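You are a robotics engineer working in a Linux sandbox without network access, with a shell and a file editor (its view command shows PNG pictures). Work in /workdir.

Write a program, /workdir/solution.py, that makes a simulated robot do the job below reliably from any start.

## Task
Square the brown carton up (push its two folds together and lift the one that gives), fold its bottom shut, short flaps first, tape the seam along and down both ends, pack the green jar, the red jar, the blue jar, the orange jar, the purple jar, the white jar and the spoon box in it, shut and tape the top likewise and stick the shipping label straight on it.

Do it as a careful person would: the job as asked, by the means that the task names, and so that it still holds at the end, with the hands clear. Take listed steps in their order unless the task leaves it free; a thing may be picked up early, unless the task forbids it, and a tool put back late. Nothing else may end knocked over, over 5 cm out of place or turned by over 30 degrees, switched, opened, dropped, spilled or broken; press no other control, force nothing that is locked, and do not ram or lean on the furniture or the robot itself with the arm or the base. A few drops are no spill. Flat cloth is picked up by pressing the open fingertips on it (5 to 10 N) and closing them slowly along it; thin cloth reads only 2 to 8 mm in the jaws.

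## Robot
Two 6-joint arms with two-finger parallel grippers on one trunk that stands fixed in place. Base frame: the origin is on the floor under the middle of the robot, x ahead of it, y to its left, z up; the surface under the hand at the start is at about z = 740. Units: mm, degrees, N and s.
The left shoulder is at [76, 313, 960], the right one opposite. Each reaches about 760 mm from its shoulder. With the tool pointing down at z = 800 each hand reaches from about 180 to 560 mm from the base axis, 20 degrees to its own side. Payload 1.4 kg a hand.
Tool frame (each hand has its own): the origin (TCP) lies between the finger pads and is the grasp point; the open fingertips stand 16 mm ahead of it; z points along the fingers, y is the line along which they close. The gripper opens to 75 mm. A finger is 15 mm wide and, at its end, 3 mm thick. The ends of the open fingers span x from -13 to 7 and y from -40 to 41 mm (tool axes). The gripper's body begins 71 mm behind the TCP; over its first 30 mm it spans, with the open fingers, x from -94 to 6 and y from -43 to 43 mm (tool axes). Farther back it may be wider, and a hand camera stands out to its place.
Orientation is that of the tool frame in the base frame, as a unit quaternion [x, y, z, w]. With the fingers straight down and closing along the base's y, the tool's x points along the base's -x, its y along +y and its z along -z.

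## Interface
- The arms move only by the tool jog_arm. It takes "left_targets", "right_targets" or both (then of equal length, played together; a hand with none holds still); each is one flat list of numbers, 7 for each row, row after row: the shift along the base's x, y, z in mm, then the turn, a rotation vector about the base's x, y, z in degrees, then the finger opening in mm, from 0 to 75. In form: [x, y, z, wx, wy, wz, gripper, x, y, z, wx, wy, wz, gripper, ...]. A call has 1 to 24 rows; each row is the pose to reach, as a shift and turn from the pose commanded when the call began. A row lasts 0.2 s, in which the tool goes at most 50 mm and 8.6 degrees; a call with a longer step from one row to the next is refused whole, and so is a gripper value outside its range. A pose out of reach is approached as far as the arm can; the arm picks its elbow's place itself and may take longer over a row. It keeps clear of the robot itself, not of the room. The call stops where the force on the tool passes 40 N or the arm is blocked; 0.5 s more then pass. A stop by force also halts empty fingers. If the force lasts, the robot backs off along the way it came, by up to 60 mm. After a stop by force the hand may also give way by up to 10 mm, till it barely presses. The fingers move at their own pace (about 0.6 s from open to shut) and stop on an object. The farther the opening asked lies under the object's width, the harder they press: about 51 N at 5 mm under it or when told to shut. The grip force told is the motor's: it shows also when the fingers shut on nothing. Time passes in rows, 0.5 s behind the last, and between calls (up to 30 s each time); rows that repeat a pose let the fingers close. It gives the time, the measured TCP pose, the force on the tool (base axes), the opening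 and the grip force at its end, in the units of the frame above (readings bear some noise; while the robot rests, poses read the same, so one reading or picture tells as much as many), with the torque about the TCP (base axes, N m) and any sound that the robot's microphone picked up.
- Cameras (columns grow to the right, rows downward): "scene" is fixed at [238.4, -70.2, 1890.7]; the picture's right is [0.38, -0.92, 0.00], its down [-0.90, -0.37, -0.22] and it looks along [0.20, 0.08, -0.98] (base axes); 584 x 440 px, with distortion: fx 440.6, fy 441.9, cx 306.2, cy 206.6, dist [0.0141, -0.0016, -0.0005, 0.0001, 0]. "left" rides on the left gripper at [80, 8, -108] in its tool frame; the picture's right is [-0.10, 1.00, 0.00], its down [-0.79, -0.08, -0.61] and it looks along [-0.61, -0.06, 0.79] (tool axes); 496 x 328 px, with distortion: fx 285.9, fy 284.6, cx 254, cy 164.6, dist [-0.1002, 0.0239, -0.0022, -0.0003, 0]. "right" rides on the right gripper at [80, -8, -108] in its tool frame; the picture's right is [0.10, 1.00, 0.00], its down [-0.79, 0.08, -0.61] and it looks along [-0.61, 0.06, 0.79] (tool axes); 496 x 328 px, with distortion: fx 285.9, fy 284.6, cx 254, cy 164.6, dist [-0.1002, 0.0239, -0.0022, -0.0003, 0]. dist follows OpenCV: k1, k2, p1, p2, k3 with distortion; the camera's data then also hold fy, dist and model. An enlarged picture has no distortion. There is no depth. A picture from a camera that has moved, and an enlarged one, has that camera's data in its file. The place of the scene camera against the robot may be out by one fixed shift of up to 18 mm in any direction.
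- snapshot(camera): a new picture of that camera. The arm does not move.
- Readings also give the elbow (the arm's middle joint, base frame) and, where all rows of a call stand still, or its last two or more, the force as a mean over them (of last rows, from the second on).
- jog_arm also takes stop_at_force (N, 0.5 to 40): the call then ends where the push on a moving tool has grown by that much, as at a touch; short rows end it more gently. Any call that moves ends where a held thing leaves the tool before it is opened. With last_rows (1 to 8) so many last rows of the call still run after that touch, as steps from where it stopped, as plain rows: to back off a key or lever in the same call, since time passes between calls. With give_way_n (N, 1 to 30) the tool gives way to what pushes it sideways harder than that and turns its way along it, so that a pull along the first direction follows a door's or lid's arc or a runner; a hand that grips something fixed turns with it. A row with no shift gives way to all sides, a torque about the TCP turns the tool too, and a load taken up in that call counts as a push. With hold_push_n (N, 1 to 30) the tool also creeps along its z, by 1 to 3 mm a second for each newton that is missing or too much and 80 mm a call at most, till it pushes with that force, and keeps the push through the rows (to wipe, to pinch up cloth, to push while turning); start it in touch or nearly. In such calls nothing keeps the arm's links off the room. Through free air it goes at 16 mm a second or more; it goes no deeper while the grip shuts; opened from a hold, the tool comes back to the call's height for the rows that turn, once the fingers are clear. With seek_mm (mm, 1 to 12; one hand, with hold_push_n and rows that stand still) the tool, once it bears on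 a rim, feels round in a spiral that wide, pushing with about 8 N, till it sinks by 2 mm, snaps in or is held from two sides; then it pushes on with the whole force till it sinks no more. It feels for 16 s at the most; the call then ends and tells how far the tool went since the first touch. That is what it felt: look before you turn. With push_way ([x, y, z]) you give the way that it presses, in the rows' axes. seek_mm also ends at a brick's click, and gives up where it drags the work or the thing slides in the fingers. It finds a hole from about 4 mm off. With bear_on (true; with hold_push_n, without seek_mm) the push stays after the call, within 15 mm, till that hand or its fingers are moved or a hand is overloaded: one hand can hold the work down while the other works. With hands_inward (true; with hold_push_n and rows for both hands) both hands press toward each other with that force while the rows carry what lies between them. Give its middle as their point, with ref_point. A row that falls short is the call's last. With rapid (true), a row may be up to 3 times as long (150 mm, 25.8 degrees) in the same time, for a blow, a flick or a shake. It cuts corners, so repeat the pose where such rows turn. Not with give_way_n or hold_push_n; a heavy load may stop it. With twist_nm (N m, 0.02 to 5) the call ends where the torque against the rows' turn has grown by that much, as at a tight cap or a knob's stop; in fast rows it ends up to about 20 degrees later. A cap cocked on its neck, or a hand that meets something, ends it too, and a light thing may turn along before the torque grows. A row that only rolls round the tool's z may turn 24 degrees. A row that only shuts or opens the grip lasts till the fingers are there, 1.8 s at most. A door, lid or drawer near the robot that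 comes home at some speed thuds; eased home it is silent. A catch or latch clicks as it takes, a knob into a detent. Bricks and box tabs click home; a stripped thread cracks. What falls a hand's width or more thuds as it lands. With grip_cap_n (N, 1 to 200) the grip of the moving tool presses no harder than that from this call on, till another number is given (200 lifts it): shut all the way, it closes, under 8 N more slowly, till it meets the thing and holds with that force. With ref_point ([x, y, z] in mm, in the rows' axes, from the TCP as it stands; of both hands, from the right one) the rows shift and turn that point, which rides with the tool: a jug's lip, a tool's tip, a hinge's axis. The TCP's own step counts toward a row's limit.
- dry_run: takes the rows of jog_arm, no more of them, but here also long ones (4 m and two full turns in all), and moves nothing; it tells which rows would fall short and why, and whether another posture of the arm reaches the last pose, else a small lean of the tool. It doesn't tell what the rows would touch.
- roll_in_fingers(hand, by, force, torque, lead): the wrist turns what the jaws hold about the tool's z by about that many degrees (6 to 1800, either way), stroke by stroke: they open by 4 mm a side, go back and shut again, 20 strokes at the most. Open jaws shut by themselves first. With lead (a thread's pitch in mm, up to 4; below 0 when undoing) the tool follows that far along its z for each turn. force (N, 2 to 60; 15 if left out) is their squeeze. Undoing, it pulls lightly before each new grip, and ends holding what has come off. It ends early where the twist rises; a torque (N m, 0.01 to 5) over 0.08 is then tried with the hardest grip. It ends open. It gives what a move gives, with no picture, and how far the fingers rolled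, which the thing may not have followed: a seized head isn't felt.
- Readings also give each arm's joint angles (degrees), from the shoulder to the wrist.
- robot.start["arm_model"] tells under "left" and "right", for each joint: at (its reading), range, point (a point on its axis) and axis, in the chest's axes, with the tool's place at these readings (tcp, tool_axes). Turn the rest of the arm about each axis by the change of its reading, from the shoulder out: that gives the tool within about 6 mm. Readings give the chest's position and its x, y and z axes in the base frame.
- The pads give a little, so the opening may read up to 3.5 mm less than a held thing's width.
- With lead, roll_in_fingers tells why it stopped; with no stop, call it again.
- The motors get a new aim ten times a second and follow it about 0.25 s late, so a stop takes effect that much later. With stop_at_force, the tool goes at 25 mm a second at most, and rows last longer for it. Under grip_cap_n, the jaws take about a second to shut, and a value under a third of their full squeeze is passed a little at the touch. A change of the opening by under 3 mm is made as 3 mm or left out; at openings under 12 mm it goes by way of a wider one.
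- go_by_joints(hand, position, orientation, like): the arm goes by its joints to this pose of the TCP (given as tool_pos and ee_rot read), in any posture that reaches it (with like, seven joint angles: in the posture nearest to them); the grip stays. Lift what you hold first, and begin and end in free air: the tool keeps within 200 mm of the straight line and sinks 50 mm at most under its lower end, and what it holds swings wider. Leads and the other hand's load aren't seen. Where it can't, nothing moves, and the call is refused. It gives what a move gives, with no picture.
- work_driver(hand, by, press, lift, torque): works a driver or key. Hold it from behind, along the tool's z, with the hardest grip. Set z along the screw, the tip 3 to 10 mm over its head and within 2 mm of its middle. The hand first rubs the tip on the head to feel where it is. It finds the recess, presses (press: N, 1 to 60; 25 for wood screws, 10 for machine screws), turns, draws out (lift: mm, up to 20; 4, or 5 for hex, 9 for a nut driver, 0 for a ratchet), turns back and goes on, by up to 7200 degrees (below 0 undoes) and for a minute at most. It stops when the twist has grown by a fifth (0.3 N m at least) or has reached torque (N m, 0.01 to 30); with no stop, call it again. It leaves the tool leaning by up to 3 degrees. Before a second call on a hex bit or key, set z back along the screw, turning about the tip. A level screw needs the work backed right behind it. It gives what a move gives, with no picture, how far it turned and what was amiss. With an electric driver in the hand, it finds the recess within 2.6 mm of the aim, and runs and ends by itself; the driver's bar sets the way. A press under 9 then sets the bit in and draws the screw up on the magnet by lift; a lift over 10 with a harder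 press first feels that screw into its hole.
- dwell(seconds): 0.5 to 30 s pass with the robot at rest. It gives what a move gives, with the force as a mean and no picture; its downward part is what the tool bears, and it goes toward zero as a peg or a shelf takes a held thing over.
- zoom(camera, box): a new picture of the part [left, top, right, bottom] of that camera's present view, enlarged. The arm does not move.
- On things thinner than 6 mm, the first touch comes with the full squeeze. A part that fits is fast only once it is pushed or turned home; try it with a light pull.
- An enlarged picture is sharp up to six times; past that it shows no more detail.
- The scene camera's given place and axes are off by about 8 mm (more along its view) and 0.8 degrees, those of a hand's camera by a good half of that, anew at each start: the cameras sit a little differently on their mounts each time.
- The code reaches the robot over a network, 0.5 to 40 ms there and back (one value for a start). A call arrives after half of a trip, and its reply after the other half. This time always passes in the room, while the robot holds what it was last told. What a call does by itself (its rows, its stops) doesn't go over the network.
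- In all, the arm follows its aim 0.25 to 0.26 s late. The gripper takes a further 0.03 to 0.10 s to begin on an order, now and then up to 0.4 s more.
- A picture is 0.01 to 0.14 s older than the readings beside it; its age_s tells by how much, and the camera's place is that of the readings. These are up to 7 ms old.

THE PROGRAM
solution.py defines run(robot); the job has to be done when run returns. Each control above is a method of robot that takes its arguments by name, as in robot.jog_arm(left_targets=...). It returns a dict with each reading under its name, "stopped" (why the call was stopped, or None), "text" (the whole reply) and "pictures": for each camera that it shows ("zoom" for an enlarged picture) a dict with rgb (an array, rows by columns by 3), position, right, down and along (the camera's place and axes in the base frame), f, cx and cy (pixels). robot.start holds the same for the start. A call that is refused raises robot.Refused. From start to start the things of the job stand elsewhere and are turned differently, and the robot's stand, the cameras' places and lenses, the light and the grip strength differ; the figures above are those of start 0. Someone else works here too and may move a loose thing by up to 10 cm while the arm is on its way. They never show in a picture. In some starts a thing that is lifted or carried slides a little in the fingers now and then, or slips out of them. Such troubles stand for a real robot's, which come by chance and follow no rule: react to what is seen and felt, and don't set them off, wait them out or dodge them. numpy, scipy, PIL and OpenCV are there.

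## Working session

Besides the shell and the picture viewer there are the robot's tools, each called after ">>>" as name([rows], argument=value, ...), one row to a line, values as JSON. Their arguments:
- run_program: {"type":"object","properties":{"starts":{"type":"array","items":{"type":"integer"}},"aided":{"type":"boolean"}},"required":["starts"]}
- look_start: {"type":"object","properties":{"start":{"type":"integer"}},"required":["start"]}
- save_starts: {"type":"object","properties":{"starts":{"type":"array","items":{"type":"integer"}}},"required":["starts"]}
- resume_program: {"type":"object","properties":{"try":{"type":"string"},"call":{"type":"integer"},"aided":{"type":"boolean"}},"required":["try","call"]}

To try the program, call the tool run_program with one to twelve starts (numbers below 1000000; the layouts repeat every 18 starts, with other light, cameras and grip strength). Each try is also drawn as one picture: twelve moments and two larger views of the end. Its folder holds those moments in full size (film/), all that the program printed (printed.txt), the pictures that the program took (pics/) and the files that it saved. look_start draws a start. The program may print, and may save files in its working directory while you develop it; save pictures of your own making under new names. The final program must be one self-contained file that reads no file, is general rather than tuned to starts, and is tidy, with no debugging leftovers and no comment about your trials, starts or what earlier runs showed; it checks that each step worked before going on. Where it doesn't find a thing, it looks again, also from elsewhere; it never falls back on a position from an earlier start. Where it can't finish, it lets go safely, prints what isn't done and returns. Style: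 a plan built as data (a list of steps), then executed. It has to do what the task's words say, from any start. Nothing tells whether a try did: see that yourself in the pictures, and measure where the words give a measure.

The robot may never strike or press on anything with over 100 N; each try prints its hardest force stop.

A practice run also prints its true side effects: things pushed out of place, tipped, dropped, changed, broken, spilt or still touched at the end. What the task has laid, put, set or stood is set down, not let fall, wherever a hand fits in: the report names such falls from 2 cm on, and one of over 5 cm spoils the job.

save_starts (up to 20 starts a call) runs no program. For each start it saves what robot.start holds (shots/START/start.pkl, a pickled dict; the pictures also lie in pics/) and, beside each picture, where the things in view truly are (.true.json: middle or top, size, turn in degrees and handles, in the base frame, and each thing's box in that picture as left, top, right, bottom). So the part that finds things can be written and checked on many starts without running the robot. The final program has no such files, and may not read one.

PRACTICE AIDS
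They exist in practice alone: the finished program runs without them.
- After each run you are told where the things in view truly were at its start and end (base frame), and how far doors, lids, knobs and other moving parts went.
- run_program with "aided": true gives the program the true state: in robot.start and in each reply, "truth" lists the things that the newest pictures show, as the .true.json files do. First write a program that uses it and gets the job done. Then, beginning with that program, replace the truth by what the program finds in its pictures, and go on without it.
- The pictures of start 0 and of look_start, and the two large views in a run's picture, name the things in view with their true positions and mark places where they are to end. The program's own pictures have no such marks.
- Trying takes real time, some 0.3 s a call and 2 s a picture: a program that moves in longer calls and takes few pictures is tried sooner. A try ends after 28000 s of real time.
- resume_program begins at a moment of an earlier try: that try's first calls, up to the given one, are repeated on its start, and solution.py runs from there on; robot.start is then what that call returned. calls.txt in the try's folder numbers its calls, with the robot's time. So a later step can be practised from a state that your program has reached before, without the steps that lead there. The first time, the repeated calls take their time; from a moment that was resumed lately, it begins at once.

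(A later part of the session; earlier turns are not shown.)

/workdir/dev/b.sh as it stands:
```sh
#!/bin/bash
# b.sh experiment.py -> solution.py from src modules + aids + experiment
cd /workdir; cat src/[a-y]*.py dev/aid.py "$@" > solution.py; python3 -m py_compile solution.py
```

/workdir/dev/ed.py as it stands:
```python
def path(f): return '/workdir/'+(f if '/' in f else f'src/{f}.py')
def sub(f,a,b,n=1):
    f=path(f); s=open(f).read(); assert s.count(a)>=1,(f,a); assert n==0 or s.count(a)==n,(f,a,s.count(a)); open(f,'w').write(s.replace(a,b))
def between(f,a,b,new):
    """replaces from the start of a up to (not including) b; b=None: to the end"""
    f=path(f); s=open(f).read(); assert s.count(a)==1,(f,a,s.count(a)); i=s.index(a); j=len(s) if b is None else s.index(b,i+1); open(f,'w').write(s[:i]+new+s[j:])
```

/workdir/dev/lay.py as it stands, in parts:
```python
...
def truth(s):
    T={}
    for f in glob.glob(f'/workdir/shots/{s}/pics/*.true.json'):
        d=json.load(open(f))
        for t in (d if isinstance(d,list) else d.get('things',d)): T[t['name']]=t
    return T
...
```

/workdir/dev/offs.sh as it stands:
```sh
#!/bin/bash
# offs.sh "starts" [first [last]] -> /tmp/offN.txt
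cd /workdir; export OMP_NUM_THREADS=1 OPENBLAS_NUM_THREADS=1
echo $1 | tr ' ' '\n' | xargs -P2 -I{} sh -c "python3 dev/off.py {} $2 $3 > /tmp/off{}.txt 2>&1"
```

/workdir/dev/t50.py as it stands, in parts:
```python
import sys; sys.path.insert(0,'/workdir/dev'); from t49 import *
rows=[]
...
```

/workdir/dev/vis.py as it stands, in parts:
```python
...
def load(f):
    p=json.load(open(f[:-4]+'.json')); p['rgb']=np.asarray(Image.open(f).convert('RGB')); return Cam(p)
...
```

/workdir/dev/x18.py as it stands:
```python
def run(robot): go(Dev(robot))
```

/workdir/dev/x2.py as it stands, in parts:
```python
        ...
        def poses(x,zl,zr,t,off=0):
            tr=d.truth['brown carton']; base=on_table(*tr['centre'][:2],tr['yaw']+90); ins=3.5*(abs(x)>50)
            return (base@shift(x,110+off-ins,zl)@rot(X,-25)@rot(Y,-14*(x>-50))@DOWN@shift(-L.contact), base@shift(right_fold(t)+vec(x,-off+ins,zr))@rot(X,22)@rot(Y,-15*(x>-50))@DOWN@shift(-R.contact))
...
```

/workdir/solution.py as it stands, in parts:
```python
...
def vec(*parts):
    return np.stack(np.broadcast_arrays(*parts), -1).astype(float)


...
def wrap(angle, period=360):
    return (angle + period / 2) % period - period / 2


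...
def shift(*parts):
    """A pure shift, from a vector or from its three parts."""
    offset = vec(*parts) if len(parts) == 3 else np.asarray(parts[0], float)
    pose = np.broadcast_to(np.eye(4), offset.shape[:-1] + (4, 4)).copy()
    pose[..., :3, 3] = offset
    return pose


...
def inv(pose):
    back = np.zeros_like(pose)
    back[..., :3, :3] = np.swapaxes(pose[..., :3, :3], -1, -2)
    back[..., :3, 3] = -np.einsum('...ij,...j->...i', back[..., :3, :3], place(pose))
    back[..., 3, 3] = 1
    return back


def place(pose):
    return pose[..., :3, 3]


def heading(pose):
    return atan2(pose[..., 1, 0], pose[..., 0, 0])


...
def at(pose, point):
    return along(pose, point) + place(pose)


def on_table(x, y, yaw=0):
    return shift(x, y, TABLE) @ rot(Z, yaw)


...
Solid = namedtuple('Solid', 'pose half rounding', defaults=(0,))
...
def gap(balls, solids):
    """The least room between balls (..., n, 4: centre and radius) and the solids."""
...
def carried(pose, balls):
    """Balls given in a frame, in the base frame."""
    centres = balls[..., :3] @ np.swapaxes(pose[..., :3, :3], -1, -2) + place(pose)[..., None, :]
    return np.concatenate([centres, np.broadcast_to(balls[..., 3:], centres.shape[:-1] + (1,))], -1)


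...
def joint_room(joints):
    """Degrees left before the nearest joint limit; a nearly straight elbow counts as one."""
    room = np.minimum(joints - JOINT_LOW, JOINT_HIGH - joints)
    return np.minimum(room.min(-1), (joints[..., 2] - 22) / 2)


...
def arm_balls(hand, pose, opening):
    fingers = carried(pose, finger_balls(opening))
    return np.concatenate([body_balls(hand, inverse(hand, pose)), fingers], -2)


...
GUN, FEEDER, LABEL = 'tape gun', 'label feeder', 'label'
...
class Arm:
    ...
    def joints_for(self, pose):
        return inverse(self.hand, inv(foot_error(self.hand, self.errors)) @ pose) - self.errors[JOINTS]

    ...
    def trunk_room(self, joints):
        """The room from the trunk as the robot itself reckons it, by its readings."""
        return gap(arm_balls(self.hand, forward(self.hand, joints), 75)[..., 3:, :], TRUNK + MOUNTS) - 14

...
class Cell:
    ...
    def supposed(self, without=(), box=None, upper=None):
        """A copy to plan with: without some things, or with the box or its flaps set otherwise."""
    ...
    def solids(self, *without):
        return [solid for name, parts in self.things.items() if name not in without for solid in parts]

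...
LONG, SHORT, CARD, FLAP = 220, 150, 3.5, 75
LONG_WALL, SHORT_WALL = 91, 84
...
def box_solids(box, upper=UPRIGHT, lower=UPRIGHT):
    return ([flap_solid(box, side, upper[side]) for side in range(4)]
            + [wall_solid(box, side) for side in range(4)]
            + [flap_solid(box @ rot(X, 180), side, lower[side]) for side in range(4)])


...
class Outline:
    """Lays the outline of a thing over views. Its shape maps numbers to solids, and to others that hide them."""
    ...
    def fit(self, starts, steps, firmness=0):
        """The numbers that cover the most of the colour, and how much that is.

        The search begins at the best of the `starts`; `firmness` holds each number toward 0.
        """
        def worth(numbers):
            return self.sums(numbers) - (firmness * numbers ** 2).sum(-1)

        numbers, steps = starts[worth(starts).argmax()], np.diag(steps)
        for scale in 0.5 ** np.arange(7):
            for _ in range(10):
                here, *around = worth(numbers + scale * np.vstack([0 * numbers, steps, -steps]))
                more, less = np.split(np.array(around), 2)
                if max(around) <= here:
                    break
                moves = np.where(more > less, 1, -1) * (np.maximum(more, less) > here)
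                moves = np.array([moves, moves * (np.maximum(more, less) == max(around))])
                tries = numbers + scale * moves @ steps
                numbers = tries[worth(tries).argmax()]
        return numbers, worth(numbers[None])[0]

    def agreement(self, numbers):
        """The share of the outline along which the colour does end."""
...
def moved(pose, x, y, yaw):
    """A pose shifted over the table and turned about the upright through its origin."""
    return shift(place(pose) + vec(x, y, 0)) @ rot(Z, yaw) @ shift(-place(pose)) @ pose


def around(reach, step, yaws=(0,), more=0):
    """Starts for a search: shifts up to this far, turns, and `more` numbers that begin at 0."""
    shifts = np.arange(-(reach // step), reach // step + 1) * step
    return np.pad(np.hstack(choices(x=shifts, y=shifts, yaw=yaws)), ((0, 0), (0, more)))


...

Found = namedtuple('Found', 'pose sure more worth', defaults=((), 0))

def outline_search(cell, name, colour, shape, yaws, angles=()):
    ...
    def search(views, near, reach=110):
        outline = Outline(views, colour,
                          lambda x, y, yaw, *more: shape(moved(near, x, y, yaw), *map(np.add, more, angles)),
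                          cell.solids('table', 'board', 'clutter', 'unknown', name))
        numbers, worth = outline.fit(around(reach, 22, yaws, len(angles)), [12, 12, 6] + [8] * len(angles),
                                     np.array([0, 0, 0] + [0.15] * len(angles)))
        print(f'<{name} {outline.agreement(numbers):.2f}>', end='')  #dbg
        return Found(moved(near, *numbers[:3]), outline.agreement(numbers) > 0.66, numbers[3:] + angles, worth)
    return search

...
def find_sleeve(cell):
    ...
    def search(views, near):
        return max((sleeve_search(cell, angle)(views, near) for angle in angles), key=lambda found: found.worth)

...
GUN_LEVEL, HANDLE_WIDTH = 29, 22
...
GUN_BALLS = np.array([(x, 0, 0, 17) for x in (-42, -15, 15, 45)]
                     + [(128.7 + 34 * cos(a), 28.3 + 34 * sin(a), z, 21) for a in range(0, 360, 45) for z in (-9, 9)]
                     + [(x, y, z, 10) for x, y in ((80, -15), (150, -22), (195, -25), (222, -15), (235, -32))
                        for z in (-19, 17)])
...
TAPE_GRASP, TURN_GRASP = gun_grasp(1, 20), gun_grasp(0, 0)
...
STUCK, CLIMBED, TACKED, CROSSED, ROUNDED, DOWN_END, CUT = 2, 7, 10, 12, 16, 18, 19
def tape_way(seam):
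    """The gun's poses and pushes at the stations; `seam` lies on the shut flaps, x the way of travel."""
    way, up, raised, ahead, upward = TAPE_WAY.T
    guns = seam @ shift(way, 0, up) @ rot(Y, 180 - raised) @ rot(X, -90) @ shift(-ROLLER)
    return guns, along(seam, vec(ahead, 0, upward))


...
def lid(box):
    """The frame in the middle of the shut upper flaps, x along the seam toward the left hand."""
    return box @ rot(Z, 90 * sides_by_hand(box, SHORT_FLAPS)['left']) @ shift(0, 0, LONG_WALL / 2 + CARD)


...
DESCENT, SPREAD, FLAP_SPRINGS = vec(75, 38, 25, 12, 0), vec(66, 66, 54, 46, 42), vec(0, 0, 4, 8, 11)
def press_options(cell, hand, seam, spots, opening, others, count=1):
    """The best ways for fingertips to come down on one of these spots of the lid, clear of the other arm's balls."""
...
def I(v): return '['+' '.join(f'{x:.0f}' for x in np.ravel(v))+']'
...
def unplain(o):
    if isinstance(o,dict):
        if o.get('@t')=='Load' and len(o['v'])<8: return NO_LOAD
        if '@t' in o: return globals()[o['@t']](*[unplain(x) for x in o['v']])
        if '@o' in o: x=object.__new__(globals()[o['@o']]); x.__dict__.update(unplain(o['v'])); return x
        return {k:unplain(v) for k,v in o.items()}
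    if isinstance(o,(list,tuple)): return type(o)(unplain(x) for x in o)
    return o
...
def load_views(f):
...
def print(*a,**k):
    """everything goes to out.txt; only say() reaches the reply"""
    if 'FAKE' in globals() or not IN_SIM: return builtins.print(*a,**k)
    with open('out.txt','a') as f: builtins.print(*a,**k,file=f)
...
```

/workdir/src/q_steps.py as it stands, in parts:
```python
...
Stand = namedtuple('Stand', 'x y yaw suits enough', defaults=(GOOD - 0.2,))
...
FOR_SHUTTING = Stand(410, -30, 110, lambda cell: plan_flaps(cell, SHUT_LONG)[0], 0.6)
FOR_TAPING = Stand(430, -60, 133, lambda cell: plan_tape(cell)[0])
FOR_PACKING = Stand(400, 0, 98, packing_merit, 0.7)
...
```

View /workdir/pics/m.png

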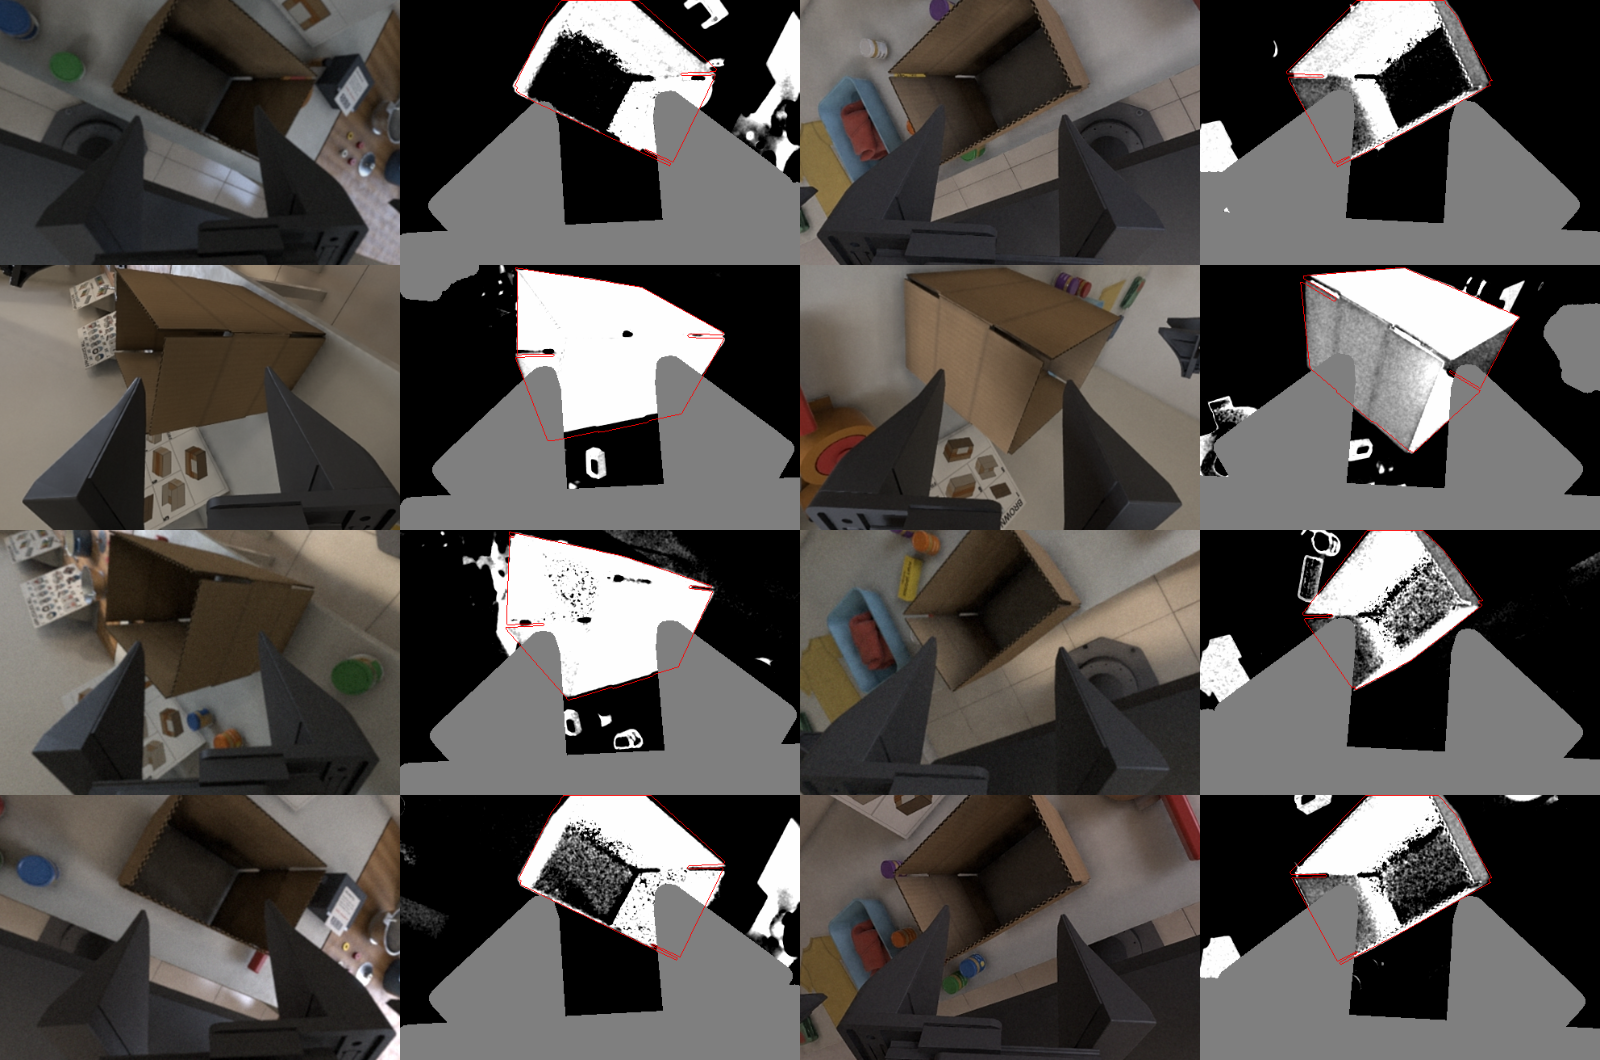

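```bash
cd /workdir; cat > dev/boxfit.py <<'E'
"""replays every find_box of some runs with variants of the fit"""
import sys,pickle,glob; sys.path.insert(0,'/workdir')
import solution as S
from solution import *
S.print=lambda *a,**k:None
def cases(run):
    V=load_views(run+'/views.pkl')
    for i,v in enumerate(V):
        if i>2 and not hasattr(v,'hand') and [getattr(x,'hand',0) for x in V[i-2:i]]==['left','right'] and V[i-1].cell['box'] is not None and v.n-V[i-1].n<5:
            d=object.__new__(Dev); d.__dict__.update(V[i-1].cell); d.truth={**V[i-2].truth,**V[i-1].truth,**v.truth}; d.fresh=set(d.truth)
            if 'brown carton' in d.truth: yield d,V[i-2:i+1]
def fit(d,views,fill):
    def shape(box,*upper): return [*box_solids(box,upper,d.lower),*[Solid(box,vec(LONG,SHORT,SHORT_WALL)/2)]*fill],[]
    o=Outline(views,'card',lambda x,y,yaw,*m:shape(moved(d.box,x,y,yaw),*map(np.add,m,d.upper)),d.solids('table','board','clutter','unknown','carton'))
    n,w=o.fit(around(44,22,(-12,0,12),4),[12,12,6]+[8]*4,np.array([0,0,0]+[.15]*4)); B=d.gauge@moved(d.box,*n[:3]); t=d.truth['brown carton']; c=at(inv(B),t['centre'])
    return f"{o.agreement(n):.2f} {I([c[0],abs(c[1])-76.75,wrap(heading(B)-t['yaw'],180)])}".ljust(17)
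if __name__=='__main__':
  for run in sys.argv[1:]:
    for d,V in cases(run):
        print(run[-7:],V[0].n,I(d.upper),*[fit(d,v,f) for v,f in((V[:2],1),(V[:2],0),(V,1),(V,0),(V[2:],1))],flush=True)
E
export OMP_NUM_THREADS=1; (python3 dev/boxfit.py runs/060_start{1,4,6} > /tmp/a.txt &  python3 dev/boxfit.py runs/060_start{12,16} > /tmp/b.txt; wait); cat /tmp/a.txt /tmp/b.txt | sed 's/start//'
```

```text
_1 290 [0 0 0 0] 0.73 [4 3 -0]     0.72 [4 3 -1]     0.77 [4 3 -0]     0.81 [4 2 -1]     0.90 [12 3 0]    
_1 308 [88 0 88 0] 0.79 [2 2 0]      0.83 [1 1 -1]     0.78 [2 2 0]      0.83 [1 1 -1]     0.91 [13 0 2]    
_1 326 [88 51 88 51] 0.76 [3 0 1]      0.76 [3 0 1]      0.79 [3 0 1]      0.79 [3 0 1]      0.93 [14 1 2]    
_1 348 [88 51 88 51] 0.87 [-4 2 -1]    0.87 [-4 2 -1]    0.90 [-4 2 -2]    0.90 [-4 2 -2]    0.92 [1 -6 -4]   
_1 406 [88 51 88 51] 0.90 [-4 3 -1]    0.90 [-4 3 -1]    0.93 [-3 2 -1]    0.93 [-3 2 -1]    0.92 [3 -2 -1]   
_1 428 [88 51 88 51] 0.87 [-0 2 0]     0.88 [0 2 0]      0.88 [1 2 0]      0.89 [1 2 0]      0.91 [3 -1 -1]   
_4 320 [0 0 0 0] 0.75 [3 3 1]      0.75 [3 3 1]      0.74 [3 3 1]      0.73 [3 3 1]      0.30 [-65 10 -20]
_4 346 [88 0 88 0] 0.77 [3 2 1]      0.77 [3 3 1]      0.72 [2 3 1]      0.72 [2 3 1]      0.34 [-31 4 3]   
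_4 363 [88 51 88 51] 0.74 [1 1 0]      0.79 [2 1 1]      0.73 [1 1 1]      0.73 [1 1 1]      0.28 [-40 5 -2]  
_4 385 [88 51 88 51] 0.78 [3 1 -1]     0.74 [3 1 -1]     0.82 [3 1 -1]     0.86 [3 2 -0]     0.92 [-0 8 -1]   
_6 292 [0 0 0 0] 0.66 [-47 2 0]    0.54 [-48 3 0]    0.66 [-47 3 0]    0.55 [-46 4 0]    0.68 [-35 4 1]   
_6 310 [88 0 88 0] 0.89 [-5 5 1]     0.75 [-5 5 1]     0.91 [-5 5 1]     0.81 [-6 5 1]     0.94 [-9 4 1]    
_6 327 [88 51 88 51] 0.98 [-3 1 1]     0.87 [-3 1 1]     0.98 [-4 1 1]     0.90 [-3 2 1]     0.94 [-4 1 2]    
_6 349 [88 51 88 51] 0.97 [0 2 0]      0.95 [-0 2 0]     0.97 [-1 3 0]     0.94 [0 3 0]      0.94 [-3 4 -1]   
12 298 [0 0 0 0] 0.89 [2 3 -1]     0.87 [4 4 -1]     0.90 [2 3 -1]     0.87 [4 3 -1]     0.88 [5 7 -2]    
12 316 [88 0 88 0] 0.93 [1 2 -1]     0.91 [1 3 -1]     0.94 [1 2 -1]     0.90 [3 3 -0]     0.89 [5 6 -0]    
12 333 [88 51 88 51] 0.84 [1 1 1]      0.88 [0 2 1]      0.90 [0 2 1]      0.90 [0 2 1]      0.89 [5 6 -0]    
12 355 [88 51 88 51] 0.92 [-1 2 -0]    0.89 [-0 2 -0]    0.93 [-1 2 -0]    0.89 [-0 2 -0]    0.85 [1 -1 1]    
16 272 [0 0 0 0] 0.78 [4 3 1]      0.70 [4 3 1]      0.80 [4 3 1]      0.71 [4 3 1]      0.84 [-2 4 0]    
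16 290 [88 0 88 0] 0.88 [3 3 1]      0.79 [3 3 1]      0.88 [3 4 1]      0.81 [3 3 1]      0.84 [-0 4 1]    
16 307 [88 51 88 51] 0.81 [5 1 2]      0.81 [5 1 2]      0.81 [3 2 2]      0.81 [2 2 2]      0.82 [2 4 0]     
16 329 [88 51 88 51] 0.80 [-0 2 -1]    0.80 [-0 2 -1]    0.74 [-1 3 -1]    0.74 [-1 3 -1]    0.84 [-2 17 4]   
```

```bash
cd /workdir; cat > /tmp/e.py <<'E'
import sys; sys.path.insert(0,'/workdir/dev')
from ed import *
sub('g_find',"Found = namedtuple('Found', 'pose sure more worth', defaults=((), 0))","Found = namedtuple('Found', 'pose sure more agreement', defaults=((), 0))")
sub('g_find','''        numbers, worth = outline.fit(around(reach, 22, yaws, len(angles)), [12, 12, 6] + [8] * len(angles),
                                     np.array([0, 0, 0] + [0.15] * len(angles)))
        print(f'<{name} {outline.agreement(numbers):.2f}>', end='')  #dbg
        return Found(moved(near, *numbers[:3]), outline.agreement(numbers) > 0.66, numbers[3:] + angles, worth)
''','''        numbers = outline.fit(around(reach, 22, yaws, len(angles)), [12, 12, 6] + [8] * len(angles),
                              np.array([0, 0, 0] + [0.15] * len(angles)))
        agreement = outline.agreement(numbers)
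        print(f'<{name} {agreement:.2f}>', end='')  #dbg
        return Found(moved(near, *numbers[:3]), agreement > 0.66, numbers[3:] + angles, agreement)
''')
sub('g_find',"key=lambda found: found.worth","key=lambda found: found.agreement",2)
sub('g_find',"        return numbers, worth(numbers[None])[0]","        return numbers")
sub('g_find','"""The numbers that cover the most of the colour, and how much that is.','"""The numbers that cover the most of the colour.')
sub('dev/boxfit.py',"n,w=o.fit","n=o.fit")
E
python3 /tmp/e.py; dev/b.sh dev/x18.py; cat > /tmp/h.py <<'E'
import sys,pickle; sys.path.insert(0,'/workdir')
from solution import *
d=object.__new__(Dev); d.__dict__.update(unplain(pickle.load(open('/tmp/off4/state_18.pkl','rb'))))
print(place(d.box),heading(d.box),place(d.poses[GUN]),heading(d.poses[GUN]),place(d.board))
bare=d.supposed([GUN,FEEDER,'board','clutter'])
def parts(cell):
    arm, seam = cell.arms['right'], lid(cell.box)
    guns, _ = tape_way(seam); poses = guns @ TAPE_GRASP
    balls = np.concatenate([arm_balls('right', poses, HANDLE_WIDTH), carried(guns, GUN_BALLS)], -2)
    joints = arm.joints_for(poses); j=joint_room(joints).min(); f=min(gap(balls, cell.solids('carton', GUN)).min(),arm.trunk_room(joints).min())
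    if j<3 or f<0: return f'j{j:.0f} f{f:.0f}'.ljust(17)
    a=press_options(cell, 'left', seam, [(72, 0), (86, 0)], SPREAD, balls[:TACKED + 1]); b=press_options(cell, 'left', seam, [(x, -55) for x in (-40, 0, 40)], 0, balls[CROSSED:])
    return f"j{j:.0f} f{f:.0f} {a[0].merit if a else -9:.1f} {b[0].merit if b else -9:.1f}".ljust(17)
for z in (49,120):
  for yaw in (120,133,146):
    for x in (380,430,480):
        print(z,yaw,x,*[parts(bare.supposed(box=on_table(x,y,yaw)@shift(0,0,z))) for y in (40,-10,-60,-110)])
E
time python3 /tmp/h.py
```

```text
[380. -20. 789.] 106.0 [ 404.  -413.8  769. ] 58.96875 [702.2 -88.3 740. ]
49 120 380 j5 f-41           j20 f-12          j20 f15 1.9 -9.0  j20 f30 1.9 -9.0 
49 120 430 j6 f-22           j23 f10 1.9 -9.0  j25 f36 1.9 -9.0  j26 f36 1.9 -9.0 
49 120 480 j2 f24            j21 f36 2.0 -9.0  j30 f36 1.9 -9.0  j32 f36 1.9 -9.0 
49 133 380 j27 f-38          j26 f-8           j26 f7 1.9 1.2    j26 f7 1.9 1.9   
49 133 430 j29 f3 1.9 -9.0   j32 f25 1.9 -9.0  j33 f31 1.9 1.3   j33 f31 1.9 1.7  
49 133 480 j29 f33 1.9 -9.0  j33 f36 1.9 -9.0  j34 f36 1.9 1.2   j33 f36 1.9 1.6  
49 146 380 j35 f-14          j34 f-16          j33 f-19          j25 f-24         
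49 146 430 j31 f4 1.9 -9.0   j33 f25 1.9 1.8   j33 f30 1.9 1.9   j25 f30 1.9 1.9  
49 146 480 j22 f36 1.9 -9.0  j23 f36 1.9 1.9   j23 f36 1.9 1.9   j22 f36 1.9 1.9  
120 120 380 j-116 f-1         j15 f35 1.9 -9.0  j20 f38 1.9 -9.0  j21 f41 1.9 -9.0 
120 120 430 j-114 f12         j15 f50 1.9 -9.0  j25 f67 1.9 -9.0  j26 f72 1.9 -9.0 
120 120 480 j-118 f4          j14 f75 2.0 -9.0  j26 f93 1.9 -9.0  j32 f101 1.9 -9.0
120 133 380 j23 f-7           j27 f10 1.9 -9.0  j26 f9 1.9 1.2    j26 f9 1.9 1.8   
120 133 430 j23 f33 1.9 -9.0  j32 f42 1.9 -9.0  j32 f45 1.9 -9.0  j32 f49 1.9 1.6  
120 133 480 j22 f65 1.9 -9.0  j24 f73 1.9 -9.0  j25 f79 1.9 -9.0  j24 f87 1.9 1.3  
120 146 380 j30 f-11          j31 f-14          j32 f-18          j31 f-22         
120 146 430 j22 f20 1.9 -9.0  j24 f26 1.9 1.7   j24 f32 1.9 1.9   j23 f32 1.9 1.9  
120 146 480 j9 f50 1.9 -9.0   j12 f65 1.9 1.6   j13 f72 1.9 1.8   j12 f85 1.9 1.8  
real	0m25.449s
user	0m24.953s
sys	0m0.684s
```

```bash
cd /workdir; cat > /tmp/e.py <<'E'
import sys; sys.path.insert(0,'/workdir/dev')
from ed import *
sub('q_steps',"FOR_TAPING = Stand(430, -60, 133,","FOR_TAPING = Stand(440, -60, 143,")
sub('n_tape',"for x in (-40, 0, 40)]","for x in (-70, -25, 25)]")
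E
python3 /tmp/e.py; dev/b.sh dev/x18.py; cat > dev/offr.sh <<'E'
#!/bin/bash
for s in $1; do echo -n "$s: "; grep -h "^==\|^stand\|^move\|FAIL\|^done\|CRASH\|Error" /tmp/off$s.txt | sed 's/^== \([0-9]*\).*/@\1/; s/^stand /s/; s/^move \([a-z]*\).*/M\1/' | tr '\n' ' ' | sed 's/\(@[0-9]* \)*\(@[0-9]* \)/\2/g; s/s-inf /s/g' | cut -c1-400; tail -1 /tmp/off$s.txt | sed 's/memory//'; done
E
chmod +x dev/offr.sh; ls runs/*/state_3.pkl runs/058*/state_seen.pkl | tr '\n' ' '; time dev/offs.sh "4 6 12 13 14 15 16 17"; dev/offr.sh "4 6 12 13 14 15 16 17"
```

```text
runs/058_start0/state_seen.pkl runs/058_start10/state_seen.pkl runs/058_start11/state_seen.pkl runs/058_start2/state_seen.pkl runs/058_start3/state_seen.pkl runs/058_start5/state_seen.pkl runs/058_start6/state_seen.pkl runs/058_start7/state_seen.pkl runs/058_start8/state_seen.pkl runs/058_start9/state_seen.pkl runs/059_start1/state_3.pkl runs/059_start14/state_3.pkl runs/059_start15/state_3.pkl runs/059_start16/state_3.pkl runs/059_start17/state_3.pkl runs/060_start1/state_3.pkl runs/060_start12/state_3.pkl runs/060_start13/state_3.pkl runs/060_start14/state_3.pkl runs/060_start16/state_3.pkl runs/060_start17/state_3.pkl runs/060_start4/state_3.pkl runs/060_start6/state_3.pkl 4: @4 s1.81 @6 s1.97 @7 s1.39 s1.31 @11 Mblue @12 Morange @15 Mspoon @17 s1.29 1.61 @18 s1.27 @20 done [] 
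 141 cpu 90
6: @4 s1.43 @6 s1.97 @7 s1.74 s1.38 @11 Mblue @15 FAILED 15 pack the spoon box ['there is no room for the hands'] 
 136 cpu 56
12: @4 s1.66 @6 s1.75 @7 s1.38 s1.43 @11 Mblue @15 Mspoon @17 s1.54 @18 s1.29 @20 done [] 
 141 cpu 70
13: @3 Mblue @4 Mgreen s1.17 @6 s-inf FAILED 6 tape the bottom ['there is no room for the carton'] 
 139 cpu 63
14: @4 s1.49 @6 s1.81 @7 s1.19 s1.47 @11 Mblue @12 Morange @14 Mwhite @15 Mspoon @17 s0.95 1.53 @18 s-inf FAILED 18 tape the top ['there is no room for the carton'] 
 141 cpu 57
15: @3 Mblue @4 s1.59 @6 s1.98 @7 s1.27 s1.43 @9 Mgreen @11 Mblue @15 Mspoon @17 s1.26 1.6 @18 s1.33 @20 done [] 
 139 cpu 66
16: @4 s1.74 @6 s1.86 @7 s1.95 s2.11 s1.37 @11 Mblue @12 Morange @13 Mpurple @15 Mspoon @17 s1.48 @18 s-inf FAILED 18 tape the top ['there is no room for the carton'] 
 141 cpu 55
17: @4 s1.75 s1.64 @6 s1.87 @7 s1.07 s1.47 @11 Mblue @17 s1.52 @18 s1.12 @19 s1.4 1.76 @20 done [] 
 141 cpu 88
real	5m8.781s
user	9m1.127s
sys	0m4.585s
```

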